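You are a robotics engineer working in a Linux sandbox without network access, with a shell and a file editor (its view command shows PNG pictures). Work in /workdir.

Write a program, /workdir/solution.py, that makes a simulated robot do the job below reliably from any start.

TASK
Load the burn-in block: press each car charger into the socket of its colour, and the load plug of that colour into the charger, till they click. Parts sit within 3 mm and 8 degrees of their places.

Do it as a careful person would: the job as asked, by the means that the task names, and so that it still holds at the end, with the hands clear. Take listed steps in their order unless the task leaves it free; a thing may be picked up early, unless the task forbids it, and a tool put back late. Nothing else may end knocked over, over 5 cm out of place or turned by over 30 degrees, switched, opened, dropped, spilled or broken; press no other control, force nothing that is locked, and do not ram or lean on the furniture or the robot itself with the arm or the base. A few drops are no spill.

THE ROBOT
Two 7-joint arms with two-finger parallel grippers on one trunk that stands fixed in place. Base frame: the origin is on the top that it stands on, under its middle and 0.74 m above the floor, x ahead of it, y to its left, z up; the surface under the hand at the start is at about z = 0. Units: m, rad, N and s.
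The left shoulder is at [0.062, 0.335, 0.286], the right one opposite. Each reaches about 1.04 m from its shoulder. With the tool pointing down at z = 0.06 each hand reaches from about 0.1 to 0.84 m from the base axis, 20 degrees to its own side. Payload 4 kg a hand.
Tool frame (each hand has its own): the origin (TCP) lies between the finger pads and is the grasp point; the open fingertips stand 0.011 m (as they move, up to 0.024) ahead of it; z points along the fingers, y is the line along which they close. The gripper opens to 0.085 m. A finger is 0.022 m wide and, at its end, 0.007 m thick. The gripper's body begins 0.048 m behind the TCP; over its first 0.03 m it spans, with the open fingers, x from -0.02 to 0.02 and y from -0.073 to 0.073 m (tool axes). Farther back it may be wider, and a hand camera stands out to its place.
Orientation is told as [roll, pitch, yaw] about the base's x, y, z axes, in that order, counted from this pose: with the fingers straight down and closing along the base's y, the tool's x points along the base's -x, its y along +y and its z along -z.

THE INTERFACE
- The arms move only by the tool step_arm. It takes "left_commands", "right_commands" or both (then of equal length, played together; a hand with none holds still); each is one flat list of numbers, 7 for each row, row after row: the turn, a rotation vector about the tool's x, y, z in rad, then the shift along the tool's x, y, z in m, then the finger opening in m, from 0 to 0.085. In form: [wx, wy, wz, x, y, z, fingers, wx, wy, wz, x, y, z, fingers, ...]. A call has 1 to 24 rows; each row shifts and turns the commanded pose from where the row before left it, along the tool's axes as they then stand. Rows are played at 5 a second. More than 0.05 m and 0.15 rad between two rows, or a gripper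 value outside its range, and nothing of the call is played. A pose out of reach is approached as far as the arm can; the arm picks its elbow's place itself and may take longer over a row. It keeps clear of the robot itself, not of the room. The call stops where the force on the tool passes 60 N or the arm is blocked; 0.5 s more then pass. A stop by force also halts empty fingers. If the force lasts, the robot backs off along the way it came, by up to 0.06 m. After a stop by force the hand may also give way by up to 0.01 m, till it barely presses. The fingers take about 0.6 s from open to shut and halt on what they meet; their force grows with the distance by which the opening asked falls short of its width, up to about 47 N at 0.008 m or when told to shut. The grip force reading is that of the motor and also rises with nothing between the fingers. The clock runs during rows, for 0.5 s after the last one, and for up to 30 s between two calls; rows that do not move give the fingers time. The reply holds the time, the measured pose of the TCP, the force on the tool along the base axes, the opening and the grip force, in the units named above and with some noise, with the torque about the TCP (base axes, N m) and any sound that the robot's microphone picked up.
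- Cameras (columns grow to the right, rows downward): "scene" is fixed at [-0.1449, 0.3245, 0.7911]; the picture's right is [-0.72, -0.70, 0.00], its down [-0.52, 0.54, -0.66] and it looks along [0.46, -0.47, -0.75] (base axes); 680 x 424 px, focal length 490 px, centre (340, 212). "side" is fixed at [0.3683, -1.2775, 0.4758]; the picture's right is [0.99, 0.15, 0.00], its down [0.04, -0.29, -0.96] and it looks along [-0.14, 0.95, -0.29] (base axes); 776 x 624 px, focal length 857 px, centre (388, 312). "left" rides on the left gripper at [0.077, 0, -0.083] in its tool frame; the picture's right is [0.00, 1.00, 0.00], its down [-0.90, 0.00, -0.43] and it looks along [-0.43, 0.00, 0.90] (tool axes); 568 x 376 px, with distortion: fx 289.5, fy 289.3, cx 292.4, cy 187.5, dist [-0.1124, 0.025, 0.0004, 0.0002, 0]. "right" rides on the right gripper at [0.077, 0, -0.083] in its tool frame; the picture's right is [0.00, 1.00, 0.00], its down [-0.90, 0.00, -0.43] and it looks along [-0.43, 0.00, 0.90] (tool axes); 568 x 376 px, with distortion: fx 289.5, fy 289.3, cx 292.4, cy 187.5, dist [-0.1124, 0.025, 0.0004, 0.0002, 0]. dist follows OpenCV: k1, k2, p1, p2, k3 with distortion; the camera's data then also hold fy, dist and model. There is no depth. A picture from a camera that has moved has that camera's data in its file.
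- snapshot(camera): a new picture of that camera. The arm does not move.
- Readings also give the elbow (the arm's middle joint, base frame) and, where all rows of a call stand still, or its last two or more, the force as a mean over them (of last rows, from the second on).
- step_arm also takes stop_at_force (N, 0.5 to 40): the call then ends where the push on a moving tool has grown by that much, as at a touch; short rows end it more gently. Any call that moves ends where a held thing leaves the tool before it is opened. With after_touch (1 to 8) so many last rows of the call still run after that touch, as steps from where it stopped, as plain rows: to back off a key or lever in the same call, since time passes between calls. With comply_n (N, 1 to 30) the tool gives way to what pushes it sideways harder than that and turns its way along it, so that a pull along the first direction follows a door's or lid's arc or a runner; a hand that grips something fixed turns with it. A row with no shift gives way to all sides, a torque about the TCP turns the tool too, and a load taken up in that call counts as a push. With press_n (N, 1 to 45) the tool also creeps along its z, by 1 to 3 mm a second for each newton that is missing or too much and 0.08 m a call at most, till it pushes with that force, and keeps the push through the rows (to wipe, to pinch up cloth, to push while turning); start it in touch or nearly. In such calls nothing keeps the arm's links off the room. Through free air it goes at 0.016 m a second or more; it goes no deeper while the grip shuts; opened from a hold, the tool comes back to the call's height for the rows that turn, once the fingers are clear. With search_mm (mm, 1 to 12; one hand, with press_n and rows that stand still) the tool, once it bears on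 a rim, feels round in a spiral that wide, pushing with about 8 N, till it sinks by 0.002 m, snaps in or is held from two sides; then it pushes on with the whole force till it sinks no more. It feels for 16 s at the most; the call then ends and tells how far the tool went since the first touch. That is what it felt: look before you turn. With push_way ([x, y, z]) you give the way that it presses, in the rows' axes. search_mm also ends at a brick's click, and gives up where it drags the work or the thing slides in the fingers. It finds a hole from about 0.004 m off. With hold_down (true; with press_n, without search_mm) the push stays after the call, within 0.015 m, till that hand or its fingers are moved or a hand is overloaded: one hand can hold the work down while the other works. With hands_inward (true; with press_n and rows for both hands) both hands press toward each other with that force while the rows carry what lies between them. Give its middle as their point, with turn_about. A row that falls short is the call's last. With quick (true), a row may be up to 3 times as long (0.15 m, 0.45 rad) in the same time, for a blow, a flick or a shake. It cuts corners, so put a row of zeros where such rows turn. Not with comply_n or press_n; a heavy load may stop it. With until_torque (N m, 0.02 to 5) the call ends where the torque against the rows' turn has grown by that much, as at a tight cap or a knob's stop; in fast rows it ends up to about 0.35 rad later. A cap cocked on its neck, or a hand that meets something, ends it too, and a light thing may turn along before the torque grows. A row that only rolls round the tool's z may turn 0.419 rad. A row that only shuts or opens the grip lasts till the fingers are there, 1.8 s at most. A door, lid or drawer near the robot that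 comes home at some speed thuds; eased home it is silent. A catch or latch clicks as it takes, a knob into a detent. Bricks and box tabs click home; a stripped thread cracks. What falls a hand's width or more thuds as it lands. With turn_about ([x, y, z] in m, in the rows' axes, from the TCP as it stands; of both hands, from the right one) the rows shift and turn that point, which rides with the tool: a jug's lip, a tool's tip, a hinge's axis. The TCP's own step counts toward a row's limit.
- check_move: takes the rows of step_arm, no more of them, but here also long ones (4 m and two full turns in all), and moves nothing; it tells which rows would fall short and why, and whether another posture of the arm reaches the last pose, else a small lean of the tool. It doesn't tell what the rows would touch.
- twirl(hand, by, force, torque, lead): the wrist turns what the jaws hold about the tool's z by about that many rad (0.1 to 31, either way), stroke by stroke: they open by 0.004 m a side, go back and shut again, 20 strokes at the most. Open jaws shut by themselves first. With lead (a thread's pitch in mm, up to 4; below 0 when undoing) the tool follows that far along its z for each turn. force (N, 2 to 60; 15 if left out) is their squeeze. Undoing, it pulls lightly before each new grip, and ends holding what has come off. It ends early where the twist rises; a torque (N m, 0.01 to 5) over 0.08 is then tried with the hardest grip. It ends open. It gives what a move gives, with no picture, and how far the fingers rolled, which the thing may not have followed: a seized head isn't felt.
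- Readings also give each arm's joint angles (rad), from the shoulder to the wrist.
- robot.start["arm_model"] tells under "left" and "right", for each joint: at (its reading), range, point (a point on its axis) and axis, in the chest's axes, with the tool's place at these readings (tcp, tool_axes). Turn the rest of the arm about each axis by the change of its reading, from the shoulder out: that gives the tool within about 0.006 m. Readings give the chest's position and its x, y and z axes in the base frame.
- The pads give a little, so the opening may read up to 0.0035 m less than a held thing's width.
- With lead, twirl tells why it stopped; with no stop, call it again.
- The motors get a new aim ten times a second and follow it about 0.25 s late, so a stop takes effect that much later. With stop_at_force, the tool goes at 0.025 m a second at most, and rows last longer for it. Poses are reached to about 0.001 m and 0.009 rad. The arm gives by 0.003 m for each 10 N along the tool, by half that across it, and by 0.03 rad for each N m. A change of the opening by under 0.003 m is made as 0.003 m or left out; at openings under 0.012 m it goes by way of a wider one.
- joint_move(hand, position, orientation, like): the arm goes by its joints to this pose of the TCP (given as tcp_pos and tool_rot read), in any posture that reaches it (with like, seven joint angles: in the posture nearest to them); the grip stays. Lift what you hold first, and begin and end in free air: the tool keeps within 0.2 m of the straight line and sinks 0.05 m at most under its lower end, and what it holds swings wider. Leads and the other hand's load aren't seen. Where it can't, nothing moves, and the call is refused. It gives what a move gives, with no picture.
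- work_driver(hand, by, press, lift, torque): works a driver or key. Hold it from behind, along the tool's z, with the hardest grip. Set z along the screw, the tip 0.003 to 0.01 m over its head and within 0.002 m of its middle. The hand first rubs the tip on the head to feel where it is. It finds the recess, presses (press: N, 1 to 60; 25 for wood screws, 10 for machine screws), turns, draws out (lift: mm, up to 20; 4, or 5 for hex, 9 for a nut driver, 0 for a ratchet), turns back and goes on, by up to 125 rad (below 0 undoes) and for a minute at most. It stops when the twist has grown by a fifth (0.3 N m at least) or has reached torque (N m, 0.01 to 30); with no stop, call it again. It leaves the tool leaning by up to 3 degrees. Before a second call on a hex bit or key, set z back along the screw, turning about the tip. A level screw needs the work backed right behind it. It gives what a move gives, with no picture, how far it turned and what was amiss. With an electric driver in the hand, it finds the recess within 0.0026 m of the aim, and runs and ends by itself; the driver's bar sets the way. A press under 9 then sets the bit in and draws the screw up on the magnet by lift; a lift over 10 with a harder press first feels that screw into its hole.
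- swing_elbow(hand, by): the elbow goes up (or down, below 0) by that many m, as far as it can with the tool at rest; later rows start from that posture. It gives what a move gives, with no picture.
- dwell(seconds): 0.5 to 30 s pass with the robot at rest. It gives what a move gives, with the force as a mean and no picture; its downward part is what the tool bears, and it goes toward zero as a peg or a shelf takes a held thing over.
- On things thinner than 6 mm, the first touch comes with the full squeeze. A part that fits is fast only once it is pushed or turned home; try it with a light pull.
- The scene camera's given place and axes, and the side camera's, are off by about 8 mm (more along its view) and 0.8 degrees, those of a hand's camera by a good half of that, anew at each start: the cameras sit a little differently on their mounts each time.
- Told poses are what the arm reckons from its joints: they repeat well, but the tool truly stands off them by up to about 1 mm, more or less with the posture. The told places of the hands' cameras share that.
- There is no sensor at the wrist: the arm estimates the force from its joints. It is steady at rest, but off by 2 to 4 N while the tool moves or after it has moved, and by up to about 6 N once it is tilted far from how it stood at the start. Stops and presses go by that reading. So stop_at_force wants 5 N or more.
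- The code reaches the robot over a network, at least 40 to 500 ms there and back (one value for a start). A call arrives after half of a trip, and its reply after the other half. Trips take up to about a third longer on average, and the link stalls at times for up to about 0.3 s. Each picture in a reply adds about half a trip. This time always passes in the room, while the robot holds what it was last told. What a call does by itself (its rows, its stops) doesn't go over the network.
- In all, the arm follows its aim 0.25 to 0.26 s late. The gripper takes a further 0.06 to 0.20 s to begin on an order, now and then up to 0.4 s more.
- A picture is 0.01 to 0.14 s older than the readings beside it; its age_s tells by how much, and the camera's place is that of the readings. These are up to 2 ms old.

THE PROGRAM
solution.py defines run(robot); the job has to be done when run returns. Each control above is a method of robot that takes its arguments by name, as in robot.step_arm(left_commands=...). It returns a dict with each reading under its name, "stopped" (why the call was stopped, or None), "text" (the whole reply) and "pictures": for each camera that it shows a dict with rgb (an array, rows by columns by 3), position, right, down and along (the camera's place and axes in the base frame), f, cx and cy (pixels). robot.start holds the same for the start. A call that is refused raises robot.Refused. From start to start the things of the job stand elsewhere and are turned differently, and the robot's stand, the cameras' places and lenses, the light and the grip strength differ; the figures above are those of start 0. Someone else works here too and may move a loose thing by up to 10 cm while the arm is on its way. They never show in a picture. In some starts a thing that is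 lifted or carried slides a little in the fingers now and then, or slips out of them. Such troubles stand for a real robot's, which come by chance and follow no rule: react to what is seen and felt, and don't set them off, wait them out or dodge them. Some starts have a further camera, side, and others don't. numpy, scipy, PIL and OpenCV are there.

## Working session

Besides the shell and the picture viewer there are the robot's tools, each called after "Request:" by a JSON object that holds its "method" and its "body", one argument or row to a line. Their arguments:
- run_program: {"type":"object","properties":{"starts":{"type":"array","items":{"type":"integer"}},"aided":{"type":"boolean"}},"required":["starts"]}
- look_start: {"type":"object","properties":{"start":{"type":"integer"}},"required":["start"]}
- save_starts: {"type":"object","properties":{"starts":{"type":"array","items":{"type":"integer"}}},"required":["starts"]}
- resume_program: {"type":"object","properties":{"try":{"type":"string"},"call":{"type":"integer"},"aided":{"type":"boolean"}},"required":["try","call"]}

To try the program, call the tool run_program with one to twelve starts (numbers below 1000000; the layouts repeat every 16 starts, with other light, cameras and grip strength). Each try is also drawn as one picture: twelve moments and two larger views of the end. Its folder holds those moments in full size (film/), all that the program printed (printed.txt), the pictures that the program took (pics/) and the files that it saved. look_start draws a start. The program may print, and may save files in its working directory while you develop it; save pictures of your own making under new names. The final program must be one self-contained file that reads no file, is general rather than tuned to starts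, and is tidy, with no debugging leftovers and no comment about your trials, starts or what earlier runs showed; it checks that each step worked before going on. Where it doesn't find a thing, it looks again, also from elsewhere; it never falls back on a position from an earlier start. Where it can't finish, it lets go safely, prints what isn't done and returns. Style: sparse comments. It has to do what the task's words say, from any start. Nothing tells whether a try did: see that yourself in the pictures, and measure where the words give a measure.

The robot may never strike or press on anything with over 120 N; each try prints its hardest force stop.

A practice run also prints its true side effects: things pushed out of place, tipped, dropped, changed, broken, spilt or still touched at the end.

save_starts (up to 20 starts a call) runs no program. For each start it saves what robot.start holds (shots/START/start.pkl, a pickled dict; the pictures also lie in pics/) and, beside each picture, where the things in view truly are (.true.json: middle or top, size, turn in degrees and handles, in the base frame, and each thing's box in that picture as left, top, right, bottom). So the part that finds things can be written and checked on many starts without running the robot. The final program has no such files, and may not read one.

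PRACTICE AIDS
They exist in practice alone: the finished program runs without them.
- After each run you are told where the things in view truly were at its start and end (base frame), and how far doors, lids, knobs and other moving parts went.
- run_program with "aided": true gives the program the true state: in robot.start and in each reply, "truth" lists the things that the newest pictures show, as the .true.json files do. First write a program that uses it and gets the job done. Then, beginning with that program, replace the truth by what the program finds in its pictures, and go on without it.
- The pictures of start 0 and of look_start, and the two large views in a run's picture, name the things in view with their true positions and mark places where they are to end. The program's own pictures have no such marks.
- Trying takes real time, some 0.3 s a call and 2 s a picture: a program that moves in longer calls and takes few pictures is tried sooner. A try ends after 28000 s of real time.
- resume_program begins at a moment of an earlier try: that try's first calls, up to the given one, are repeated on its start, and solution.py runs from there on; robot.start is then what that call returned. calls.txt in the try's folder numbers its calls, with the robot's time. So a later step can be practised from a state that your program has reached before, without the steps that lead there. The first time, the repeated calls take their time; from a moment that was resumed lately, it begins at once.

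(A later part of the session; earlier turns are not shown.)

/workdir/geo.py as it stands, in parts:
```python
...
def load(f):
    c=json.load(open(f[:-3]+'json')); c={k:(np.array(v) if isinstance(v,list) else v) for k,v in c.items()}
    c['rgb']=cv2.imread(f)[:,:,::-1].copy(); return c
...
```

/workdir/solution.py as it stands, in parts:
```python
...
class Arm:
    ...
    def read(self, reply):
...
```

Request:
{"method": "run_program", "body": {
  "starts": [1,2,3,4,5,6,7,8],
  "aided": true
}}

```text
start 1: the program ran to its end; ended at 158 s after 62 calls; force stops 0; side effects: none; picture: runs/011_start1/film.png
truly, at the start (base frame, m): car charger middle [0.41, -0.339, 0.024], turned -3.0 degrees; load plug middle [0.219, -0.51, 0.018], turned -39.0 degrees; car charger middle [0.23, -0.071, 0.024], turned -116.0 degrees; load plug middle [0.354, -0.28, 0.018], turned -9.0 degrees; car charger middle [0.172, 0.02, 0.012], turned -126.0 degrees; load plug middle [0.439, -0.472, 0.018], turned 97.0 degrees; car charger middle [0.308, 0.045, 0.024], turned -164.0 degrees; load plug middle [0.184, -0.436, 0.011], turned -74.0 degrees; orange-sealed box middle [0.422, 0.233, 0.067], turned -90.0 degrees; blue-sealed box middle [0.364, 0.235, 0.067], turned -90.0 degrees; burn-in leaflet middle [0.642, -0.225, 0.133], turned -89.0 degrees; burn-in block middle [0.285, -0.23, 0.038], turned -90.0 degrees; red-sealed box middle [0.306, 0.233, 0.067], turned -90.0 degrees; burn-in pallet middle [0.36, -0.23, 0.019], turned -90.0 degrees; ribbed foam stand middle [0.335, 0.235, 0.017], turned -90.0 degrees; green-sealed box middle [0.248, 0.235, 0.067], turned -90.0 degrees
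truly, at the end (base frame, m): car charger middle [0.41, -0.339, 0.024], turned -3.0 degrees; load plug middle [0.219, -0.51, 0.018], turned -39.0 degrees; car charger middle [0.23, -0.071, 0.024], turned -116.0 degrees; load plug middle [0.354, -0.28, 0.018], turned -9.0 degrees; car charger middle [0.172, 0.02, 0.012], turned -126.0 degrees; load plug middle [0.439, -0.472, 0.018], turned 97.0 degrees; car charger middle [0.308, 0.045, 0.024], turned -164.0 degrees; load plug middle [0.184, -0.436, 0.011], turned -74.0 degrees; burn-in block middle [0.285, -0.23, 0.038], turned -90.0 degrees; red-sealed box middle [0.306, 0.233, 0.067], turned -90.0 degrees; burn-in pallet middle [0.36, -0.23, 0.019], turned -90.0 degrees; blue-sealed box middle [0.364, 0.235, 0.067], turned -90.0 degrees; green-sealed box middle [0.248, 0.235, 0.067], turned -90.0 degrees; ribbed foam stand middle [0.335, 0.235, 0.017], turned -90.0 degrees; orange-sealed box middle [0.422, 0.233, 0.067], turned -90.0 degrees; export carton left bottom flap middle [0.25, 0.665, 0.008], turned to 0.0 degrees (shut 90.0, open 0.0)
truly, parts that move: export carton back top flap turns from 90 (shut) to 0 (open) degrees: 0 at the start, 0 to 0 on the way, 0 at the end; export carton right top flap turns from 90 (shut) to 0 (open) degrees: -0 at the start, -0 to -0 on the way, -0 at the end; export carton back wall turns from 90 (shut) to 0 (open) degrees: 178 at the start, 178 to 178 on the way, 178 at the end; export carton front top flap turns from 90 (shut) to 0 (open) degrees: 0 at the start, 0 to 0 on the way, 0 at the end; export carton left top flap turns from 90 (shut) to 0 (open) degrees: 0 at the start, 0 to 0 on the way, 0 at the end; export carton left bottom flap turns from 90 (shut)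 to 0 (open) degrees: 0 at the start, 0 to 0 on the way, 0 at the end; export carton front bottom flap turns from 90 (shut) to 0 (open) degrees: 0 at the start, 0 to 0 on the way, 0 at the end; export carton left wall turns from 90 (shut) to 0 (open) degrees: 2 at the start, 2 to 2 on the way, 2 at the end
8 28

start 2: the program ran to its end; ended at 126 s after 63 calls; force stops 0; side effects: none; picture: runs/011_start2/film.png
truly, at the start (base frame, m): car charger middle [0.413, 0.013, 0.024], turned -13.0 degrees; load plug middle [0.239, -0.451, 0.014], turned -17.0 degrees; car charger middle [0.119, -0.176, 0.012], turned -160.0 degrees; load plug middle [0.415, -0.102, 0.018], turned 102.0 degrees; car charger middle [0.189, -0.189, 0.019], turned -173.0 degrees; load plug middle [0.379, -0.426, 0.018], turned 178.0 degrees; car charger middle [0.325, 0.164, 0.024], turned -78.0 degrees; load plug middle [0.21, -0.388, 0.018], turned -60.0 degrees; burn-in leaflet middle [0.635, -0.13, 0.133], turned -90.0 degrees; burn-in pallet middle [0.36, -0.13, 0.019], turned -90.0 degrees; burn-in block middle [0.285, -0.13, 0.038], turned -90.0 degrees; orange-sealed box middle [0.422, 0.333, 0.067], turned -90.0 degrees; blue-sealed box middle [0.364, 0.335, 0.067], turned -90.0 degrees; red-sealed box middle [0.306, 0.333, 0.067], turned -90.0 degrees; ribbed foam stand middle [0.335, 0.335, 0.017], turned -90.0 degrees; green-sealed box middle [0.248, 0.335, 0.067], turned -90.0 degrees
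truly, at the end (base frame, m): car charger middle [0.413, 0.013, 0.024], turned -13.0 degrees; load plug middle [0.239, -0.451, 0.014], turned -17.0 degrees; car charger middle [0.119, -0.176, 0.012], turned -160.0 degrees; load plug middle [0.415, -0.102, 0.018], turned 102.0 degrees; car charger middle [0.189, -0.189, 0.019], turned -173.0 degrees; load plug middle [0.379, -0.426, 0.018], turned 178.0 degrees; car charger middle [0.325, 0.164, 0.024], turned -78.0 degrees; load plug middle [0.21, -0.388, 0.018], turned -60.0 degrees; orange-sealed box middle [0.422, 0.333, 0.067], turned -90.0 degrees; blue-sealed box middle [0.364, 0.335, 0.067], turned -90.0 degrees; red-sealed box middle [0.306, 0.333, 0.067], turned -90.0 degrees; ribbed foam stand middle [0.335, 0.335, 0.017], turned -90.0 degrees; green-sealed box middle [0.248, 0.335, 0.067], turned -90.0 degrees; burn-in pallet middle [0.36, -0.13, 0.019], turned -90.0 degrees; burn-in block middle [0.285, -0.13, 0.038], turned -90.0 degrees; burn-in leaflet middle [0.635, -0.13, 0.133], turned -90.0 degrees
truly, parts that move: export carton right top flap turns from 90 (shut) to 0 (open) degrees: -0 at the start, -0 to -0 on the way, -0 at the end; export carton back top flap turns from 90 (shut) to 0 (open) degrees: 0 at the start, 0 to 0 on the way, 0 at the end
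8 28

start 3: the program ran to its end; ended at 163 s after 65 calls; force stops 0; side effects: none; picture: runs/011_start3/film.png
truly, at the start (base frame, m): car charger middle [0.331, -0.183, 0.024], turned -120.0 degrees; load plug middle [0.144, -0.464, 0.015], turned -32.0 degrees; car charger middle [0.167, -0.025, 0.024], turned -105.0 degrees; load plug middle [0.303, -0.351, 0.018], turned -21.0 degrees; car charger middle [0.048, -0.128, 0.012], turned 157.0 degrees; load plug middle [0.261, -0.507, 0.018], turned -43.0 degrees; car charger middle [0.354, 0.003, 0.024], turned -66.0 degrees; load plug middle [0.12, -0.226, 0.006], turned 144.0 degrees; burn-in leaflet middle [0.596, -0.211, 0.133], turned -89.0 degrees; orange-sealed box middle [0.372, 0.233, 0.067], turned -90.0 degrees; blue-sealed box middle [0.314, 0.235, 0.067], turned -90.0 degrees; red-sealed box middle [0.256, 0.233, 0.067], turned -90.0 degrees
truly, at the end (base frame, m): car charger middle [0.331, -0.183, 0.024], turned -120.0 degrees; load plug middle [0.144, -0.464, 0.015], turned -32.0 degrees; car charger middle [0.167, -0.025, 0.024], turned -105.0 degrees; load plug middle [0.303, -0.351, 0.018], turned -21.0 degrees; car charger middle [0.048, -0.128, 0.012], turned 157.0 degrees; load plug middle [0.261, -0.507, 0.018], turned -43.0 degrees; car charger middle [0.354, 0.003, 0.024], turned -66.0 degrees; load plug middle [0.12, -0.226, 0.006], turned 144.0 degrees; burn-in pallet middle [0.31, -0.23, 0.019], turned -90.0 degrees; burn-in leaflet middle [0.596, -0.211, 0.133], turned -89.0 degrees; burn-in block middle [0.235, -0.23, 0.038], turned -90.0 degrees; orange-sealed box middle [0.372, 0.233, 0.067], turned -90.0 degrees; blue-sealed box middle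 [0.314, 0.235, 0.067], turned -90.0 degrees; ribbed foam stand middle [0.285, 0.235, 0.017], turned -90.0 degrees; red-sealed box middle [0.256, 0.233, 0.067], turned -90.0 degrees; green-sealed box middle [0.198, 0.235, 0.067], turned -90.0 degrees
truly, parts that move: export carton back top flap turns from 90 (shut) to 0 (open) degrees: 0 at the start, 0 to 0 on the way, 0 at the end; export carton right top flap turns from 90 (shut) to 0 (open) degrees: -0 at the start, -0 to -0 on the way, -0 at the end; export carton back wall turns from 90 (shut) to 0 (open) degrees: 178 at the start, 178 to 178 on the way, 178 at the end; export carton right wall turns from 90 (shut) to 0 (open) degrees: 2 at the start, 2 to 2 on the way, 2 at the end; export carton back bottom flap turns from 90 (shut) to 0 (open) degrees: 0 at the start, 0 to 0 on the way, 0 at the end
8 28

start 4: the program ran to its end; ended at 152 s after 65 calls; force stops 0; side effects: none; picture: runs/011_start4/film.png
truly, at the start (base frame, m): car charger middle [0.398, -0.088, 0.024], turned -38.0 degrees; load plug middle [0.251, -0.377, 0.018], turned -13.0 degrees; car charger middle [0.163, -0.091, 0.024], turned 152.0 degrees; load plug middle [0.384, -0.218, 0.018], turned 63.0 degrees; car charger middle [0.104, 0.083, 0.012], turned 139.0 degrees; load plug middle [0.37, -0.423, 0.018], turned -11.0 degrees; car charger middle [0.359, 0.081, 0.024], turned 111.0 degrees; load plug middle [0.123, -0.113, 0.006], turned -10.0 degrees; burn-in leaflet middle [0.588, -0.153, 0.133], turned -89.0 degrees; orange-sealed box middle [0.372, 0.283, 0.067], turned -90.0 degrees; blue-sealed box middle [0.314, 0.285, 0.067], turned -90.0 degrees; burn-in pallet middle [0.31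, -0.18, 0.019], turned -90.0 degrees; red-sealed box middle [0.256, 0.283, 0.067], turned -90.0 degrees; burn-in block middle [0.235, -0.18, 0.038], turned -90.0 degrees; ribbed foam stand middle [0.285, 0.285, 0.017], turned -90.0 degrees; green-sealed box middle [0.198, 0.285, 0.067], turned -90.0 degrees
truly, at the end (base frame, m): car charger middle [0.398, -0.088, 0.024], turned -38.0 degrees; load plug middle [0.251, -0.377, 0.018], turned -13.0 degrees; car charger middle [0.163, -0.091, 0.024], turned 152.0 degrees; load plug middle [0.384, -0.218, 0.018], turned 63.0 degrees; car charger middle [0.104, 0.083, 0.012], turned 139.0 degrees; load plug middle [0.37, -0.423, 0.018], turned -11.0 degrees; car charger middle [0.359, 0.081, 0.024], turned 111.0 degrees; load plug middle [0.123, -0.113, 0.006], turned -10.0 degrees; green-sealed box middle [0.198, 0.285, 0.067], turned -90.0 degrees; red-sealed box middle [0.256, 0.283, 0.067], turned -90.0 degrees; ribbed foam stand middle [0.285, 0.285, 0.017], turned -90.0 degrees; blue-sealed box middle [0.314, 0.285, 0.067], turned -90.0 degrees; export carton left bottom flap middle [0.2, 0.715, 0.008], turned to 0.0 degrees (shut 90.0, open 0.0); burn-in block middle [0.235, -0.18, 0.038], turned -90.0 degrees; orange-sealed box middle [0.372, 0.283, 0.067], turned -90.0 degrees; export carton left wall middle [0.31, 0.715, 0.008], turned to 2.0 degrees (shut 90.0, open 0.0)
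truly, parts that move: export carton back top flap turns from 90 (shut) to 0 (open) degrees: 0 at the start, 0 to 0 on the way, 0 at the end; export carton right top flap turns from 90 (shut) to 0 (open) degrees: -0 at the start, -0 to -0 on the way, -0 at the end; export carton back wall turns from 90 (shut) to 0 (open) degrees: 178 at the start, 178 to 178 on the way, 178 at the end; export carton right wall turns from 90 (shut) to 0 (open) degrees: 2 at the start, 2 to 2 on the way, 2 at the end; export carton left bottom flap turns from 90 (shut) to 0 (open) degrees: 0 at the start, 0 to 0 on the way, 0 at the end; export carton left wall turns from 90 (shut) to 0 (open) degrees: 2 at the start, 2 to 2 on the way, 2 at the end; export carton back bottom flap turns from 90 (shut) to 0 (open) degrees: 0 at the start, 0 to 0 on the way, 0 at the end
8 28

start 5: the program ran to its end; ended at 151 s after 63 calls; force stops 0; side effects: none; picture: runs/011_start5/film.png
truly, at the start (base frame, m): car charger middle [0.391, -0.176, 0.024], turned 165.0 degrees; load plug middle [0.18, -0.362, 0.011], turned 65.0 degrees; car charger middle [0.159, -0.135, 0.012], turned 153.0 degrees; load plug middle [0.392, -0.273, 0.018], turned 42.0 degrees; car charger middle [0.27, -0.108, 0.024], turned -4.0 degrees; load plug middle [0.323, -0.598, 0.018], turned -22.0 degrees; car charger middle [0.31, -0.062, 0.024], turned 167.0 degrees; load plug middle [0.197, -0.434, 0.017], turned -90.0 degrees; orange-sealed box middle [0.422, 0.133, 0.067], turned -90.0 degrees; blue-sealed box middle [0.364, 0.135, 0.067], turned -90.0 degrees; burn-in block middle [0.285, -0.33, 0.038], turned -90.0 degrees; red-sealed box middle [0.306, 0.133, 0.067], turned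 -90.0 degrees; burn-in pallet middle [0.36, -0.33, 0.019], turned -90.0 degrees; ribbed foam stand middle [0.335, 0.135, 0.017], turned -90.0 degrees; burn-in leaflet middle [0.641, -0.339, 0.133], turned -88.0 degrees; green-sealed box middle [0.248, 0.135, 0.067], turned -90.0 degrees
truly, at the end (base frame, m): car charger middle [0.391, -0.176, 0.024], turned 165.0 degrees; load plug middle [0.18, -0.362, 0.011], turned 65.0 degrees; car charger middle [0.159, -0.135, 0.012], turned 153.0 degrees; load plug middle [0.392, -0.273, 0.018], turned 42.0 degrees; car charger middle [0.27, -0.108, 0.024], turned -4.0 degrees; load plug middle [0.323, -0.598, 0.018], turned -22.0 degrees; car charger middle [0.31, -0.062, 0.024], turned 167.0 degrees; load plug middle [0.197, -0.434, 0.017], turned -90.0 degrees; blue-sealed box middle [0.364, 0.135, 0.067], turned -90.0 degrees; red-sealed box middle [0.306, 0.133, 0.067], turned -90.0 degrees; orange-sealed box middle [0.422, 0.133, 0.067], turned -90.0 degrees; ribbed foam stand middle [0.335, 0.135, 0.017], turned -90.0 degrees; green-sealed box middle [0.248, 0.135, 0.067], turned -90.0 degrees; burn-in pallet middle [0.36, -0.33, 0.019], turned -90.0 degrees; burn-in block middle [0.285, -0.33, 0.038], turned -90.0 degrees; export carton left bottom flap middle [0.25, 0.565, 0.008], turned to 0.0 degrees (shut 90.0, open 0.0)
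truly, parts that move: export carton back top flap turns from 90 (shut) to 0 (open) degrees: 0 at the start, 0 to 0 on the way, 0 at the end; export carton left top flap turns from 90 (shut) to 0 (open) degrees: 0 at the start, 0 to 0 on the way, 0 at the end; export carton right top flap turns from 90 (shut) to 0 (open) degrees: -0 at the start, -0 to -0 on the way, -0 at the end; export carton back wall turns from 90 (shut) to 0 (open) degrees: 178 at the start, 178 to 178 on the way, 178 at the end; export carton left wall turns from 90 (shut) to 0 (open) degrees: 2 at the start, 2 to 2 on the way, 2 at the end; export carton left bottom flap turns from 90 (shut) to 0 (open) degrees: 0 at the start, 0 to 0 on the way, 0 at the end; export carton front bottom flap turns from 90 (shut) to 0 (open) degrees: 0 at the start, 0 to 0 on the way, 0 at the end; export carton back bottom flap turns from 90 (shut) to 0 (open) degrees: 0 at the start, 0 to 0 on the way, 0 at the end
8 28

start 6: the program ran to its end; ended at 115 s after 61 calls; force stops 0; side effects: none; picture: runs/011_start6/film.png
truly, at the start (base frame, m): car charger middle [0.393, 0.037, 0.024], turned -89.0 degrees; load plug middle [0.197, -0.15, 0.018], turned 71.0 degrees; car charger middle [0.221, 0.149, 0.024], turned 132.0 degrees; load plug middle [0.366, -0.048, 0.018], turned -87.0 degrees; car charger middle [0.269, 0.13, 0.042], turned 79.0 degrees; load plug middle [0.363, -0.357, 0.018], turned -121.0 degrees; car charger middle [0.386, 0.154, 0.024], turned -134.0 degrees; load plug middle [0.193, -0.116, 0.016], turned -55.0 degrees; burn-in block middle [0.285, -0.13, 0.038], turned -90.0 degrees; orange-sealed box middle [0.422, 0.333, 0.067], turned -90.0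 degrees; burn-in pallet middle [0.36, -0.13, 0.019], turned -90.0 degrees; blue-sealed box middle [0.364, 0.335, 0.067], turned -90.0 degrees; burn-in leaflet middle [0.634, -0.098, 0.133], turned -90.0 degrees; red-sealed box middle [0.306, 0.333, 0.067], turned -90.0 degrees; ribbed foam stand middle [0.335, 0.335, 0.017], turned -90.0 degrees; green-sealed box middle [0.248, 0.335, 0.067], turned -90.0 degrees
truly, at the end (base frame, m): car charger middle [0.393, 0.037, 0.024], turned -89.0 degrees; load plug middle [0.197, -0.15, 0.018], turned 71.0 degrees; car charger middle [0.221, 0.149, 0.024], turned 132.0 degrees; load plug middle [0.366, -0.048, 0.018], turned -87.0 degrees; car charger middle [0.269, 0.13, 0.042], turned 79.0 degrees; load plug middle [0.363, -0.357, 0.018], turned -121.0 degrees; car charger middle [0.386, 0.154, 0.024], turned -134.0 degrees; load plug middle [0.193, -0.116, 0.016], turned -55.0 degrees; orange-sealed box middle [0.422, 0.333, 0.067], turned -90.0 degrees; burn-in pallet middle [0.36, -0.13, 0.019], turned -90.0 degrees; blue-sealed box middle [0.364, 0.335, 0.067], turned -90.0 degrees; red-sealed box middle [0.306, 0.333, 0.067], turned -90.0 degrees; ribbed foam stand middle [0.335, 0.335, 0.017], turned -90.0 degrees; burn-in block middle [0.285, -0.13, 0.038], turned -90.0 degrees; burn-in leaflet middle [0.634, -0.098, 0.133], turned -90.0 degrees; export carton left bottom flap middle [0.25, 0.765, 0.008], turned to 0.0 degrees (shut 90.0, open 0.0)
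truly, parts that move: export carton left bottom flap turns from 90 (shut) to 0 (open) degrees: 0 at the start, 0 to 0 on the way, 0 at the end; export carton back bottom flap turns from 90 (shut) to 0 (open) degrees: 0 at the start, 0 to 0 on the way, 0 at the end; export carton left wall turns from 90 (shut) to 0 (open) degrees: 2 at the start, 2 to 2 on the way, 2 at the end; export carton back wall turns from 90 (shut) to 0 (open) degrees: 178 at the start, 178 to 178 on the way, 178 at the end; export carton right wall turns from 90 (shut) to 0 (open) degrees: 2 at the start, 2 to 2 on the way, 2 at the end; export carton left top flap turns from 90 (shut) to 0 (open) degrees: 0 at the start, 0 to 0 on the way, 0 at the end
8 28

start 7: the program ran to its end; ended at 144 s after 66 calls; force stops 0; side effects: none; picture: runs/011_start7/film.png
truly, at the start (base frame, m): car charger middle [0.336, -0.232, 0.024], turned 38.0 degrees; load plug middle [0.121, -0.153, 0.006], turned -85.0 degrees; car charger middle [0.248, 0.095, 0.024], turned -120.0 degrees; load plug middle [0.298, -0.111, 0.018], turned 173.0 degrees; car charger middle [0.159, -0.074, 0.025], turned 122.0 degrees; load plug middle [0.271, -0.398, 0.018], turned 178.0 degrees; car charger middle [0.288, 0.213, 0.012], turned -11.0 degrees; load plug middle [0.123, -0.25, 0.006], turned -44.0 degrees; burn-in leaflet middle [0.597, -0.145, 0.133], turned -89.0 degrees; orange-sealed box middle [0.372, 0.333, 0.067], turned -90.0 degrees; blue-sealed box middle [0.314, 0.335, 0.067], turned -90.0 degrees; red-sealed box middle [0.256, 0.333, 0.067], turned -90.0 degrees; burn-in pallet middle [0.31, -0.13, 0.019], turned -90.0 degrees; ribbed foam stand middle [0.285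, 0.335, 0.017], turned -90.0 degrees; burn-in block middle [0.235, -0.13, 0.038], turned -90.0 degrees; green-sealed box middle [0.198, 0.335, 0.067], turned -90.0 degrees
truly, at the end (base frame, m): car charger middle [0.336, -0.232, 0.024], turned 38.0 degrees; load plug middle [0.121, -0.153, 0.006], turned -85.0 degrees; car charger middle [0.248, 0.095, 0.024], turned -120.0 degrees; load plug middle [0.298, -0.111, 0.018], turned 173.0 degrees; car charger middle [0.159, -0.074, 0.025], turned 122.0 degrees; load plug middle [0.271, -0.398, 0.018], turned 178.0 degrees; car charger middle [0.288, 0.213, 0.012], turned -11.0 degrees; load plug middle [0.123, -0.25, 0.006], turned -44.0 degrees; red-sealed box middle [0.256, 0.333, 0.067], turned -90.0 degrees; blue-sealed box middle [0.314, 0.335, 0.067], turned -90.0 degrees; ribbed foam stand middle [0.285, 0.335, 0.017], turned -90.0 degrees; green-sealed box middle [0.198, 0.335, 0.067], turned -90.0 degrees; orange-sealed box middle [0.372, 0.333, 0.067], turned -90.0 degrees; burn-in block middle [0.235, -0.13, 0.038], turned -90.0 degrees; burn-in pallet middle [0.31, -0.13, 0.019], turned -90.0 degrees; export carton left bottom flap middle [0.2, 0.765, 0.008], turned to 0.0 degrees (shut 90.0, open 0.0)
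truly, parts that move: export carton right top flap turns from 90 (shut) to 0 (open) degrees: -0 at the start, -0 to -0 on the way, -0 at the end; export carton back top flap turns from 90 (shut) to 0 (open) degrees: 0 at the start, 0 to 0 on the way, 0 at the end; export carton right wall turns from 90 (shut) to 0 (open) degrees: 2 at the start, 2 to 2 on the way, 2 at the end; export carton back wall turns from 90 (shut) to 0 (open) degrees: 178 at the start, 178 to 178 on the way, 178 at the end; export carton left bottom flap turns from 90 (shut) to 0 (open) degrees: 0 at the start, 0 to 0 on the way, 0 at the end; export carton back bottom flap turns from 90 (shut) to 0 (open) degrees: 0 at the start, 0 to 0 on the way, 0 at the end; export carton left wall turns from 90 (shut) to 0 (open) degrees: 2 at the start, 2 to 2 on the way, 2 at the end; export carton left top flap turns from 90 (shut) to 0 (open) degrees: 0 at the start, 0 to 0 on the way, 0 at the end
8 28

start 8: the program ran to its end; ended at 128 s after 62 calls; force stops 0; side effects: none; picture: runs/011_start8/film.png
truly, at the start (base frame, m): car charger middle [0.423, 0.03, 0.024], turned -47.0 degrees; load plug middle [0.243, -0.319, 0.018], turned -4.0 degrees; car charger middle [0.292, 0.172, 0.024], turned -180.0 degrees; load plug middle [0.382, -0.155, 0.018], turned 10.0 degrees; car charger middle [0.208, 0.014, 0.024], turned 58.0 degrees; load plug middle [0.311, -0.279, 0.018], turned -87.0 degrees; car charger middle [0.414, 0.122, 0.024], turned 77.0 degrees; load plug middle [0.206, -0.229, 0.018], turned 66.0 degrees; burn-in leaflet middle [0.641, -0.121, 0.133], turned -91.0 degrees; burn-in pallet middle [0.36, -0.13, 0.019], turned -90.0 degrees;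 burn-in block middle [0.285, -0.13, 0.038], turned -90.0 degrees; red-sealed box middle [0.306, 0.333, 0.067], turned -90.0 degrees; blue-sealed box middle [0.364, 0.335, 0.067], turned -90.0 degrees; green-sealed box middle [0.248, 0.335, 0.067], turned -90.0 degrees; orange-sealed box middle [0.422, 0.333, 0.067], turned -90.0 degrees; ribbed foam stand middle [0.335, 0.335, 0.017], turned -90.0 degrees
truly, at the end (base frame, m): car charger middle [0.423, 0.03, 0.024], turned -47.0 degrees; load plug middle [0.243, -0.319, 0.018], turned -4.0 degrees; car charger middle [0.292, 0.172, 0.024], turned -180.0 degrees; load plug middle [0.382, -0.155, 0.018], turned 10.0 degrees; car charger middle [0.208, 0.014, 0.024], turned 58.0 degrees; load plug middle [0.311, -0.279, 0.018], turned -87.0 degrees; car charger middle [0.414, 0.122, 0.024], turned 77.0 degrees; load plug middle [0.206, -0.229, 0.018], turned 66.0 degrees; red-sealed box middle [0.306, 0.333, 0.067], turned -90.0 degrees; blue-sealed box middle [0.364, 0.335, 0.067], turned -90.0 degrees; green-sealed box middle [0.248, 0.335, 0.067], turned -90.0 degrees; ribbed foam stand middle [0.335, 0.335, 0.017], turned -90.0 degrees; orange-sealed box middle [0.422, 0.333, 0.067], turned -90.0 degrees; burn-in block middle [0.285, -0.13, 0.038], turned -90.0 degrees; burn-in pallet middle [0.36, -0.13, 0.019], turned -90.0 degrees; export carton left bottom flap middle [0.25, 0.765, 0.008], turned to 0.0 degrees (shut 90.0, open 0.0)
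truly, parts that move: export carton right wall turns from 90 (shut) to 0 (open) degrees: 2 at the start, 2 to 2 on the way, 2 at the end; export carton back wall turns from 90 (shut) to 0 (open) degrees: 178 at the start, 178 to 178 on the way, 178 at the end; export carton back bottom flap turns from 90 (shut) to 0 (open) degrees: 0 at the start, 0 to 0 on the way, 0 at the end; export carton right bottom flap turns from 90 (shut) to 0 (open) degrees: -0 at the start, -0 to -0 on the way, -0 at the end; export carton left wall turns from 90 (shut) to 0 (open) degrees: 2 at the start, 2 to 2 on the way, 2 at the end; export carton left top flap turns from 90 (shut) to 0 (open) degrees: 0 at the start, 0 to 0 on the way, 0 at the end; export carton left bottom flap turns from 90 (shut) to 0 (open) degrees: 0 at the start, 0 to 0 on the way, 0 at the end
8 28
```

Request:
{"method": "run_program", "body": {
  "starts": [9,10,11,12,13,14,15],
  "aided": true
}}

```text
start 9: the program ran to its end; ended at 136 s after 64 calls; force stops 0; side effects: none; picture: runs/012_start9/film.png
truly, at the start (base frame, m): car charger middle [0.399, -0.354, 0.024], turned -109.0 degrees; load plug middle [0.229, -0.468, 0.018], turned -117.0 degrees; car charger middle [0.062, -0.139, 0.012], turned -32.0 degrees; load plug middle [0.353, -0.281, 0.018], turned 141.0 degrees; car charger middle [0.135, -0.399, 0.012], turned 74.0 degrees; load plug middle [0.374, -0.507, 0.018], turned 51.0 degrees; car charger middle [0.439, -0.002, 0.024], turned 164.0 degrees; load plug middle [0.176, -0.542, 0.006], turned 80.0 degrees; burn-in leaflet middle [0.646, -0.295, 0.133], turned -90.0 degrees; orange-sealed box middle [0.422, 0.183, 0.067], turned -90.0 degrees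; burn-in pallet middle [0.36, -0.28, 0.019], turned -90.0 degrees; blue-sealed box middle [0.364, 0.185, 0.067], turned -90.0 degrees; burn-in block middle [0.285, -0.28, 0.038], turned -90.0 degrees; red-sealed box middle [0.306, 0.183, 0.067], turned -90.0 degrees; ribbed foam stand middle [0.335, 0.185, 0.017], turned -90.0 degrees
truly, at the end (base frame, m): car charger middle [0.399, -0.354, 0.024], turned -109.0 degrees; load plug middle [0.229, -0.468, 0.018], turned -117.0 degrees; car charger middle [0.062, -0.139, 0.012], turned -32.0 degrees; load plug middle [0.353, -0.281, 0.018], turned 141.0 degrees; car charger middle [0.135, -0.399, 0.012], turned 74.0 degrees; load plug middle [0.374, -0.507, 0.018], turned 51.0 degrees; car charger middle [0.439, -0.002, 0.024], turned 164.0 degrees; load plug middle [0.176, -0.542, 0.006], turned 80.0 degrees; burn-in pallet middle [0.36, -0.28, 0.019], turned -90.0 degrees; burn-in block middle [0.285, -0.28, 0.038], turned -90.0 degrees; burn-in leaflet middle [0.646, -0.295, 0.133], turned -90.0 degrees; orange-sealed box middle [0.422, 0.183, 0.067], turned -90.0 degrees; blue-sealed box middle [0.364, 0.185, 0.067], turned -90.0 degrees; export carton left bottom flap middle [0.25, 0.615, 0.008], turned to 0.0 degrees (shut 90.0, open 0.0); ribbed foam stand middle [0.335, 0.185, 0.017], turned -90.0 degrees; red-sealed box middle [0.306, 0.183, 0.067], turned -90.0 degrees
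truly, parts that move: export carton back top flap turns from 90 (shut) to 0 (open) degrees: 0 at the start, 0 to 0 on the way, 0 at the end; export carton right top flap turns from 90 (shut) to 0 (open) degrees: -0 at the start, -0 to -0 on the way, -0 at the end; export carton back wall turns from 90 (shut) to 0 (open) degrees: 178 at the start, 178 to 178 on the way, 178 at the end; export carton left top flap turns from 90 (shut) to 0 (open) degrees: 0 at the start, 0 to 0 on the way, 0 at the end; export carton right wall turns from 90 (shut) to 0 (open) degrees: 2 at the start, 2 to 2 on the way, 2 at the end; export carton left bottom flap turns from 90 (shut) to 0 (open) degrees: 0 at the start, 0 to 0 on the way, 0 at the end; export carton front bottom flap turns from 90 (shut) to 0 (open) degrees: 0 at the start, 0 to 0 on the way, 0 at the end; export carton left wall turns from 90 (shut) to 0 (open) degrees: 2 at the start, 2 to 2 on the way, 2 at the end
8 28

start 10: the program ran to its end; ended at 156 s after 62 calls; force stops 0; side effects: none; picture: runs/012_start10/film.png
truly, at the start (base frame, m): car charger middle [0.428, -0.058, 0.024], turned 34.0 degrees; load plug middle [0.185, -0.204, 0.006], turned -17.0 degrees; car charger middle [0.269, 0.167, 0.024], turned -115.0 degrees; load plug middle [0.43, -0.323, 0.018], turned 116.0 degrees; car charger middle [0.22, 0.094, 0.024], turned 115.0 degrees; load plug middle [0.384, -0.432, 0.018], turned 159.0 degrees; car charger middle [0.435, 0.171, 0.024], turned -155.0 degrees; load plug middle [0.215, -0.131, 0.018], turned -144.0 degrees; burn-in leaflet middle [0.632, -0.135, 0.133], turned -90.0 degrees; burn-in pallet middle [0.36, -0.13, 0.019], turned -90.0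 degrees; orange-sealed box middle [0.422, 0.333, 0.067], turned -90.0 degrees; burn-in block middle [0.285, -0.13, 0.038], turned -90.0 degrees; blue-sealed box middle [0.364, 0.335, 0.067], turned -90.0 degrees; red-sealed box middle [0.306, 0.333, 0.067], turned -90.0 degrees; green-sealed box middle [0.248, 0.335, 0.067], turned -90.0 degrees; ribbed foam stand middle [0.335, 0.335, 0.017], turned -90.0 degrees
truly, at the end (base frame, m): car charger middle [0.428, -0.058, 0.024], turned 34.0 degrees; load plug middle [0.185, -0.204, 0.006], turned -17.0 degrees; car charger middle [0.269, 0.167, 0.024], turned -115.0 degrees; load plug middle [0.43, -0.323, 0.018], turned 116.0 degrees; car charger middle [0.22, 0.094, 0.024], turned 115.0 degrees; load plug middle [0.384, -0.432, 0.018], turned 159.0 degrees; car charger middle [0.435, 0.171, 0.024], turned -155.0 degrees; load plug middle [0.215, -0.131, 0.018], turned -144.0 degrees; orange-sealed box middle [0.422, 0.333, 0.067], turned -90.0 degrees; blue-sealed box middle [0.364, 0.335, 0.067], turned -90.0 degrees; ribbed foam stand middle [0.335, 0.335, 0.017], turned -90.0 degrees; red-sealed box middle [0.306, 0.333, 0.067], turned -90.0 degrees; export carton left bottom flap middle [0.25, 0.765, 0.008], turned to 0.0 degrees (shut 90.0, open 0.0); burn-in leaflet middle [0.632, -0.135, 0.133], turned -90.0 degrees; export carton back bottom flap middle [0.246, 0.585, 0.011], turned to 0.0 degrees (shut 90.0, open 0.0); green-sealed box middle [0.248, 0.335, 0.067], turned -90.0 degrees
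truly, parts that move: export carton back wall turns from 90 (shut) to 0 (open) degrees: 178 at the start, 178 to 178 on the way, 178 at the end; export carton right wall turns from 90 (shut) to 0 (open) degrees: 2 at the start, 2 to 2 on the way, 2 at the end; export carton back top flap turns from 90 (shut) to 0 (open) degrees: 0 at the start, 0 to 0 on the way, 0 at the end; export carton right top flap turns from 90 (shut) to 0 (open) degrees: -0 at the start, -0 to -0 on the way, -0 at the end; export carton back bottom flap turns from 90 (shut) to 0 (open) degrees: 0 at the start, 0 to 0 on the way, 0 at the end; export carton right bottom flap turns from 90 (shut) to 0 (open) degrees: -0 at the start, -0 to -0 on the way, -0 at the end; export carton left wall turns from 90 (shut) to 0 (open) degrees: 2 at the start, 2 to 2 on the way, 2 at the end; export carton left top flap turns from 90 (shut) to 0 (open) degrees: 0 at the start, 0 to 0 on the way, 0 at the end
8 28

start 11: the program ran to its end; ended at 145 s after 66 calls; force stops 0; side effects: none; picture: runs/012_start11/film.png
truly, at the start (base frame, m): car charger middle [0.426, 0.073, 0.024], turned 140.0 degrees; load plug middle [0.201, -0.374, 0.018], turned 23.0 degrees; car charger middle [0.174, 0.093, 0.012], turned 179.0 degrees; load plug middle [0.324, -0.283, 0.021], turned 6.0 degrees; car charger middle [0.131, -0.204, 0.012], turned 30.0 degrees; load plug middle [0.314, -0.453, 0.012], turned -169.0 degrees; car charger middle [0.371, 0.227, 0.012], turned 74.0 degrees; load plug middle [0.215, -0.304, 0.018], turned -164.0 degrees; orange-sealed box middle [0.422, 0.333, 0.067], turned -90.0 degrees; blue-sealed box middle [0.364, 0.335, 0.067], turned -90.0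 degrees; red-sealed box middle [0.306, 0.333, 0.067], turned -90.0 degrees; ribbed foam stand middle [0.335, 0.335, 0.017], turned -90.0 degrees; green-sealed box middle [0.248, 0.335, 0.067], turned -90.0 degrees; burn-in block middle [0.285, -0.13, 0.038], turned -90.0 degrees; burn-in leaflet middle [0.64, -0.154, 0.133], turned -91.0 degrees; burn-in pallet middle [0.36, -0.13, 0.019], turned -90.0 degrees
truly, at the end (base frame, m): car charger middle [0.426, 0.073, 0.024], turned 140.0 degrees; load plug middle [0.201, -0.374, 0.018], turned 23.0 degrees; car charger middle [0.174, 0.093, 0.012], turned 179.0 degrees; load plug middle [0.324, -0.283, 0.021], turned 6.0 degrees; car charger middle [0.131, -0.204, 0.012], turned 30.0 degrees; load plug middle [0.314, -0.453, 0.012], turned -169.0 degrees; car charger middle [0.371, 0.227, 0.012], turned 74.0 degrees; load plug middle [0.215, -0.304, 0.018], turned -164.0 degrees; orange-sealed box middle [0.422, 0.333, 0.067], turned -90.0 degrees; blue-sealed box middle [0.364, 0.335, 0.067], turned -90.0 degrees; ribbed foam stand middle [0.335, 0.335, 0.017], turned -90.0 degrees; red-sealed box middle [0.306, 0.333, 0.067], turned -90.0 degrees; green-sealed box middle [0.248, 0.335, 0.067], turned -90.0 degrees; export carton left bottom flap middle [0.25, 0.765, 0.008], turned to 0.0 degrees (shut 90.0, open 0.0); export carton back bottom flap middle [0.246, 0.585, 0.011], turned to 0.0 degrees (shut 90.0, open 0.0); export carton right top flap middle [0.47, 0.555, 0.004], turned to -0.0 degrees (shut 90.0, open 0.0)
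truly, parts that move: export carton back wall turns from 90 (shut) to 0 (open) degrees: 178 at the start, 178 to 178 on the way, 178 at the end; export carton right wall turns from 90 (shut) to 0 (open) degrees: 2 at the start, 2 to 2 on the way, 2 at the end; export carton right top flap turns from 90 (shut) to 0 (open) degrees: -0 at the start, -0 to -0 on the way, -0 at the end; export carton back top flap turns from 90 (shut) to 0 (open) degrees: 0 at the start, 0 to 0 on the way, 0 at the end; export carton back bottom flap turns from 90 (shut) to 0 (open) degrees: 0 at the start, 0 to 0 on the way, 0 at the end; export carton left bottom flap turns from 90 (shut) to 0 (open) degrees: 0 at the start, 0 to 0 on the way, 0 at the end; export carton left wall turns from 90 (shut) to 0 (open) degrees: 2 at the start, 2 to 2 on the way, 2 at the end; export carton left top flap turns from 90 (shut) to 0 (open) degrees: 0 at the start, 0 to 0 on the way, 0 at the end
8 28

start 12: the program ran to its end; ended at 140 s after 63 calls; force stops 0; side effects: none; picture: runs/012_start12/film.png
truly, at the start (base frame, m): car charger middle [0.402, -0.078, 0.024], turned -15.0 degrees; load plug middle [0.192, -0.503, 0.006], turned -172.0 degrees; car charger middle [0.202, 0.177, 0.012], turned -85.0 degrees; load plug middle [0.415, -0.228, 0.018], turned -149.0 degrees; car charger middle [0.179, 0.053, 0.012], turned -173.0 degrees; load plug middle [0.424, -0.428, 0.018], turned 24.0 degrees; car charger middle [0.335, 0.14, 0.02], turned 138.0 degrees; load plug middle [0.248, -0.476, 0.018], turned -6.0 degrees; burn-in leaflet middle [0.643, -0.203, 0.133], turned -88.0 degrees; burn-in block middle [0.285, -0.18, 0.038], turned -90.0 degrees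; burn-in pallet middle [0.36, -0.18, 0.019], turned -90.0 degrees; orange-sealed box middle [0.422, 0.283, 0.067], turned -90.0 degrees; blue-sealed box middle [0.364, 0.285, 0.067], turned -90.0 degrees; red-sealed box middle [0.306, 0.283, 0.067], turned -90.0 degrees; green-sealed box middle [0.248, 0.285, 0.067], turned -90.0 degrees; ribbed foam stand middle [0.335, 0.285, 0.017], turned -90.0 degrees
truly, at the end (base frame, m): car charger middle [0.402, -0.078, 0.024], turned -15.0 degrees; load plug middle [0.192, -0.503, 0.006], turned -172.0 degrees; car charger middle [0.202, 0.177, 0.012], turned -85.0 degrees; load plug middle [0.415, -0.228, 0.018], turned -149.0 degrees; car charger middle [0.179, 0.053, 0.012], turned -173.0 degrees; load plug middle [0.424, -0.428, 0.018], turned 24.0 degrees; car charger middle [0.335, 0.14, 0.02], turned 138.0 degrees; load plug middle [0.248, -0.476, 0.018], turned -6.0 degrees; green-sealed box middle [0.248, 0.285, 0.067], turned -90.0 degrees; red-sealed box middle [0.306, 0.283, 0.067], turned -90.0 degrees; ribbed foam stand middle [0.335, 0.285, 0.017], turned -90.0 degrees; blue-sealed box middle [0.364, 0.285, 0.067], turned -90.0 degrees; export carton left bottom flap middle [0.25, 0.715, 0.008], turned to 0.0 degrees (shut 90.0, open 0.0); export carton front bottom flap middle [0.246, 0.685, 0.002], turned to 0.0 degrees (shut 90.0, open 0.0); orange-sealed box middle [0.422, 0.283, 0.067], turned -90.0 degrees; export carton back bottom flap middle [0.246, 0.535, 0.011], turned to 0.0 degrees (shut 90.0, open 0.0)
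truly, parts that move: export carton back wall turns from 90 (shut) to 0 (open) degrees: 178 at the start, 178 to 178 on the way, 178 at the end; export carton right wall turns from 90 (shut) to 0 (open) degrees: 2 at the start, 2 to 2 on the way, 2 at the end; export carton back top flap turns from 90 (shut) to 0 (open) degrees: 0 at the start, 0 to 0 on the way, 0 at the end; export carton right top flap turns from 90 (shut) to 0 (open) degrees: -0 at the start, -0 to -0 on the way, -0 at the end; export carton back bottom flap turns from 90 (shut) to 0 (open) degrees: 0 at the start, 0 to 0 on the way, 0 at the end; export carton left bottom flap turns from 90 (shut) to 0 (open) degrees: 0 at the start, 0 to 0 on the way, 0 at the end; export carton front bottom flap turns from 90 (shut) to 0 (open) degrees: 0 at the start, 0 to 0 on the way, 0 at the end; export carton left wall turns from 90 (shut) to 0 (open) degrees: 2 at the start, 2 to 2 on the way, 2 at the end
8 28

start 13: the program ran to its end; ended at 129 s after 62 calls; force stops 0; side effects: none; picture: runs/012_start13/film.png
truly, at the start (base frame, m): car charger middle [0.399, 0.054, 0.024], turned 93.0 degrees; load plug middle [0.218, -0.335, 0.018], turned -107.0 degrees; car charger middle [0.126, -0.19, 0.012], turned 18.0 degrees; load plug middle [0.424, -0.208, 0.018], turned 87.0 degrees; car charger middle [0.306, 0.027, 0.024], turned 6.0 degrees; load plug middle [0.403, -0.404, 0.018], turned -115.0 degrees; car charger middle [0.413, 0.12, 0.024], turned -84.0 degrees; load plug middle [0.26, -0.359, 0.018], turned 80.0 degrees; burn-in leaflet middle [0.634, -0.103, 0.133], turned -90.0 degrees; orange-sealed box middle [0.422, 0.333, 0.067], turned -90.0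 degrees; blue-sealed box middle [0.364, 0.335, 0.067], turned -90.0 degrees; burn-in pallet middle [0.36, -0.13, 0.019], turned -90.0 degrees; red-sealed box middle [0.306, 0.333, 0.067], turned -90.0 degrees; burn-in block middle [0.285, -0.13, 0.038], turned -90.0 degrees; green-sealed box middle [0.248, 0.335, 0.067], turned -90.0 degrees; ribbed foam stand middle [0.335, 0.335, 0.017], turned -90.0 degrees
truly, at the end (base frame, m): car charger middle [0.399, 0.054, 0.024], turned 93.0 degrees; load plug middle [0.218, -0.335, 0.018], turned -107.0 degrees; car charger middle [0.126, -0.19, 0.012], turned 18.0 degrees; load plug middle [0.424, -0.208, 0.018], turned 87.0 degrees; car charger middle [0.306, 0.027, 0.024], turned 6.0 degrees; load plug middle [0.403, -0.404, 0.018], turned -115.0 degrees; car charger middle [0.413, 0.12, 0.024], turned -84.0 degrees; load plug middle [0.26, -0.359, 0.018], turned 80.0 degrees; burn-in pallet middle [0.36, -0.13, 0.019], turned -90.0 degrees; burn-in block middle [0.285, -0.13, 0.038], turned -90.0 degrees; blue-sealed box middle [0.364, 0.335, 0.067], turned -90.0 degrees; orange-sealed box middle [0.422, 0.333, 0.067], turned -90.0 degrees; red-sealed box middle [0.306, 0.333, 0.067], turned -90.0 degrees; ribbed foam stand middle [0.335, 0.335, 0.017], turned -90.0 degrees; green-sealed box middle [0.248, 0.335, 0.067], turned -90.0 degrees; export carton left bottom flap middle [0.25, 0.765, 0.008], turned to 0.0 degrees (shut 90.0, open 0.0)
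truly, parts that move: export carton right wall turns from 90 (shut) to 0 (open) degrees: 2 at the start, 2 to 2 on the way, 2 at the end; export carton back wall turns from 90 (shut) to 0 (open) degrees: 178 at the start, 178 to 178 on the way, 178 at the end; export carton right top flap turns from 90 (shut) to 0 (open) degrees: -0 at the start, -0 to -0 on the way, -0 at the end; export carton back top flap turns from 90 (shut) to 0 (open) degrees: 0 at the start, 0 to 0 on the way, 0 at the end; export carton left bottom flap turns from 90 (shut) to 0 (open) degrees: 0 at the start, 0 to 0 on the way, 0 at the end; export carton back bottom flap turns from 90 (shut) to 0 (open) degrees: 0 at the start, 0 to 0 on the way, 0 at the end; export carton left wall turns from 90 (shut) to 0 (open) degrees: 2 at the start, 2 to 2 on the way, 2 at the end; export carton left top flap turns from 90 (shut) to 0 (open) degrees: 0 at the start, 0 to 0 on the way, 0 at the end
8 28

start 14: the program ran to its end; ended at 147 s after 65 calls; force stops 0; side effects: none; picture: runs/012_start14/film.png
truly, at the start (base frame, m): car charger middle [0.418, -0.101, 0.024], turned -165.0 degrees; load plug middle [0.3, -0.458, 0.018], turned 77.0 degrees; car charger middle [0.08, -0.083, 0.012], turned -48.0 degrees; load plug middle [0.448, -0.31, 0.018], turned -26.0 degrees; car charger middle [0.164, -0.251, 0.012], turned 170.0 degrees; load plug middle [0.388, -0.478, 0.018], turned 161.0 degrees; car charger middle [0.368, 0.067, 0.024], turned -175.0 degrees; load plug middle [0.173, -0.515, 0.006], turned -102.0 degrees; burn-in leaflet middle [0.643, -0.159, 0.133], turned -92.0 degrees; burn-in block middle [0.285, -0.23, 0.038], turned -90.0 degrees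; burn-in pallet middle [0.36, -0.23, 0.019], turned -90.0 degrees; orange-sealed box middle [0.422, 0.233, 0.067], turned -90.0 degrees; blue-sealed box middle [0.364, 0.235, 0.067], turned -90.0 degrees; red-sealed box middle [0.306, 0.233, 0.067], turned -90.0 degrees
truly, at the end (base frame, m): car charger middle [0.418, -0.101, 0.024], turned -165.0 degrees; load plug middle [0.3, -0.458, 0.018], turned 77.0 degrees; car charger middle [0.08, -0.083, 0.012], turned -48.0 degrees; load plug middle [0.448, -0.31, 0.018], turned -26.0 degrees; car charger middle [0.164, -0.251, 0.012], turned 170.0 degrees; load plug middle [0.388, -0.478, 0.018], turned 161.0 degrees; car charger middle [0.368, 0.067, 0.024], turned -175.0 degrees; load plug middle [0.173, -0.515, 0.006], turned -102.0 degrees; burn-in pallet middle [0.36, -0.23, 0.019], turned -90.0 degrees; burn-in block middle [0.285, -0.23, 0.038], turned -90.0 degrees; blue-sealed box middle [0.364, 0.235, 0.067], turned -90.0 degrees; red-sealed box middle [0.306, 0.233, 0.067], turned -90.0 degrees; orange-sealed box middle [0.422, 0.233, 0.067], turned -90.0 degrees; ribbed foam stand middle [0.335, 0.235, 0.017], turned -90.0 degrees; green-sealed box middle [0.248, 0.235, 0.067], turned -90.0 degrees; export carton left bottom flap middle [0.25, 0.665, 0.008], turned to 0.0 degrees (shut 90.0, open 0.0)
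truly, parts that move: export carton back top flap turns from 90 (shut) to 0 (open) degrees: 0 at the start, 0 to 0 on the way, 0 at the end; export carton right top flap turns from 90 (shut) to 0 (open) degrees: -0 at the start, -0 to -0 on the way, -0 at the end; export carton back wall turns from 90 (shut) to 0 (open) degrees: 178 at the start, 178 to 178 on the way, 178 at the end; export carton right wall turns from 90 (shut) to 0 (open) degrees: 2 at the start, 2 to 2 on the way, 2 at the end; export carton left top flap turns from 90 (shut) to 0 (open) degrees: 0 at the start, 0 to 0 on the way, 0 at the end; export carton left bottom flap turns from 90 (shut) to 0 (open) degrees: 0 at the start, 0 to 0 on the way, 0 at the end; export carton front bottom flap turns from 90 (shut) to 0 (open) degrees: 0 at the start, 0 to 0 on the way, 0 at the end; export carton left wall turns from 90 (shut) to 0 (open) degrees: 2 at the start, 2 to 2 on the way, 2 at the end
8 28

start 15: the program ran to its end; ended at 147 s after 61 calls; force stops 0; side effects: none; picture: runs/012_start15/film.png
truly, at the start (base frame, m): car charger middle [0.327, 0.038, 0.024], turned -34.0 degrees; load plug middle [0.272, -0.353, 0.018], turned 113.0 degrees; car charger middle [0.172, -0.062, 0.012], turned 171.0 degrees; load plug middle [0.435, -0.01, 0.018], turned 31.0 degrees; car charger middle [0.208, 0.059, 0.024], turned -55.0 degrees; load plug middle [0.376, -0.353, 0.018], turned -156.0 degrees; car charger middle [0.454, 0.13, 0.024], turned 55.0 degrees; load plug middle [0.218, -0.15, 0.02], turned -88.0 degrees; orange-sealed box middle [0.422, 0.333, 0.067], turned -90.0 degrees; blue-sealed box middle [0.364, 0.335, 0.067], turned -90.0 degrees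; red-sealed box middle [0.306, 0.333, 0.067], turned -90.0 degrees; burn-in block middle [0.285, -0.13, 0.038], turned -90.0 degrees; burn-in pallet middle [0.36, -0.13, 0.019], turned -90.0 degrees; ribbed foam stand middle [0.335, 0.335, 0.017], turned -90.0 degrees; green-sealed box middle [0.248, 0.335, 0.067], turned -90.0 degrees; burn-in leaflet middle [0.638, -0.118, 0.133], turned -89.0 degrees
truly, at the end (base frame, m): car charger middle [0.327, 0.038, 0.024], turned -34.0 degrees; load plug middle [0.272, -0.353, 0.018], turned 113.0 degrees; car charger middle [0.172, -0.062, 0.012], turned 171.0 degrees; load plug middle [0.435, -0.01, 0.018], turned 31.0 degrees; car charger middle [0.208, 0.059, 0.024], turned -55.0 degrees; load plug middle [0.376, -0.353, 0.018], turned -156.0 degrees; car charger middle [0.454, 0.13, 0.024], turned 55.0 degrees; load plug middle [0.218, -0.15, 0.02], turned -88.0 degrees; orange-sealed box middle [0.422, 0.333, 0.067], turned -90.0 degrees; burn-in leaflet middle [0.638, -0.118, 0.133], turned -89.0 degrees; blue-sealed box middle [0.364, 0.335, 0.067], turned -90.0 degrees; burn-in pallet middle [0.36, -0.13, 0.019], turned -90.0 degrees; export carton left bottom flap middle [0.25, 0.765, 0.008], turned to 0.0 degrees (shut 90.0, open 0.0); ribbed foam stand middle [0.335, 0.335, 0.017], turned -90.0 degrees; red-sealed box middle [0.306, 0.333, 0.067], turned -90.0 degrees; burn-in block middle [0.285, -0.13, 0.038], turned -90.0 degrees
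truly, parts that move: export carton back wall turns from 90 (shut) to 0 (open) degrees: 178 at the start, 178 to 178 on the way, 178 at the end; export carton right wall turns from 90 (shut) to 0 (open) degrees: 2 at the start, 2 to 2 on the way, 2 at the end; export carton back top flap turns from 90 (shut) to 0 (open) degrees: 0 at the start, 0 to 0 on the way, 0 at the end; export carton right top flap turns from 90 (shut) to 0 (open) degrees: -0 at the start, -0 to -0 on the way, -0 at the end; export carton back bottom flap turns from 90 (shut) to 0 (open) degrees: 0 at the start, 0 to 0 on the way, 0 at the end; export carton left bottom flap turns from 90 (shut) to 0 (open) degrees: 0 at the start, 0 to 0 on the way, 0 at the end; export carton left wall turns from 90 (shut) to 0 (open) degrees: 2 at the start, 2 to 2 on the way, 2 at the end
8 28
```

```bash
cd /workdir
cat > dev/lib.py <<'E'
import glob,pickle,sys,os
src=''.join(open(f).read() for f in sorted(glob.glob('/workdir/src/*.py')))
exec(compile(src,'/workdir/solution.py','exec'))
def log(s): return pickle.load(open(glob.glob(f'/workdir/runs/01[012]_start{s}/log.pkl')[0],'rb'))
def tile(ims,cols,out='/workdir/pics/a.png'):
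    h=max(i.shape[0] for i in ims);w=max(i.shape[1] for i in ims)
    W=np.zeros((h*((len(ims)+cols-1)//cols),w*cols,3),np.uint8)
    for k,i in enumerate(ims): W[k//cols*h:k//cols*h+i.shape[0],k%cols*w:k%cols*w+i.shape[1]]=i
    cv2.imwrite(out,W[:,:,::-1])
E
cat > dev/v1.py <<'E'
exec(open('/workdir/dev/lib.py').read())
tile([cv2.resize(log(s)[4]['pic']['rgb'],None,fx=0.62,fy=0.62,interpolation=cv2.INTER_AREA) for s in range(16)],4)
E
python3 dev/v1.py
```

```text
(no output)
```

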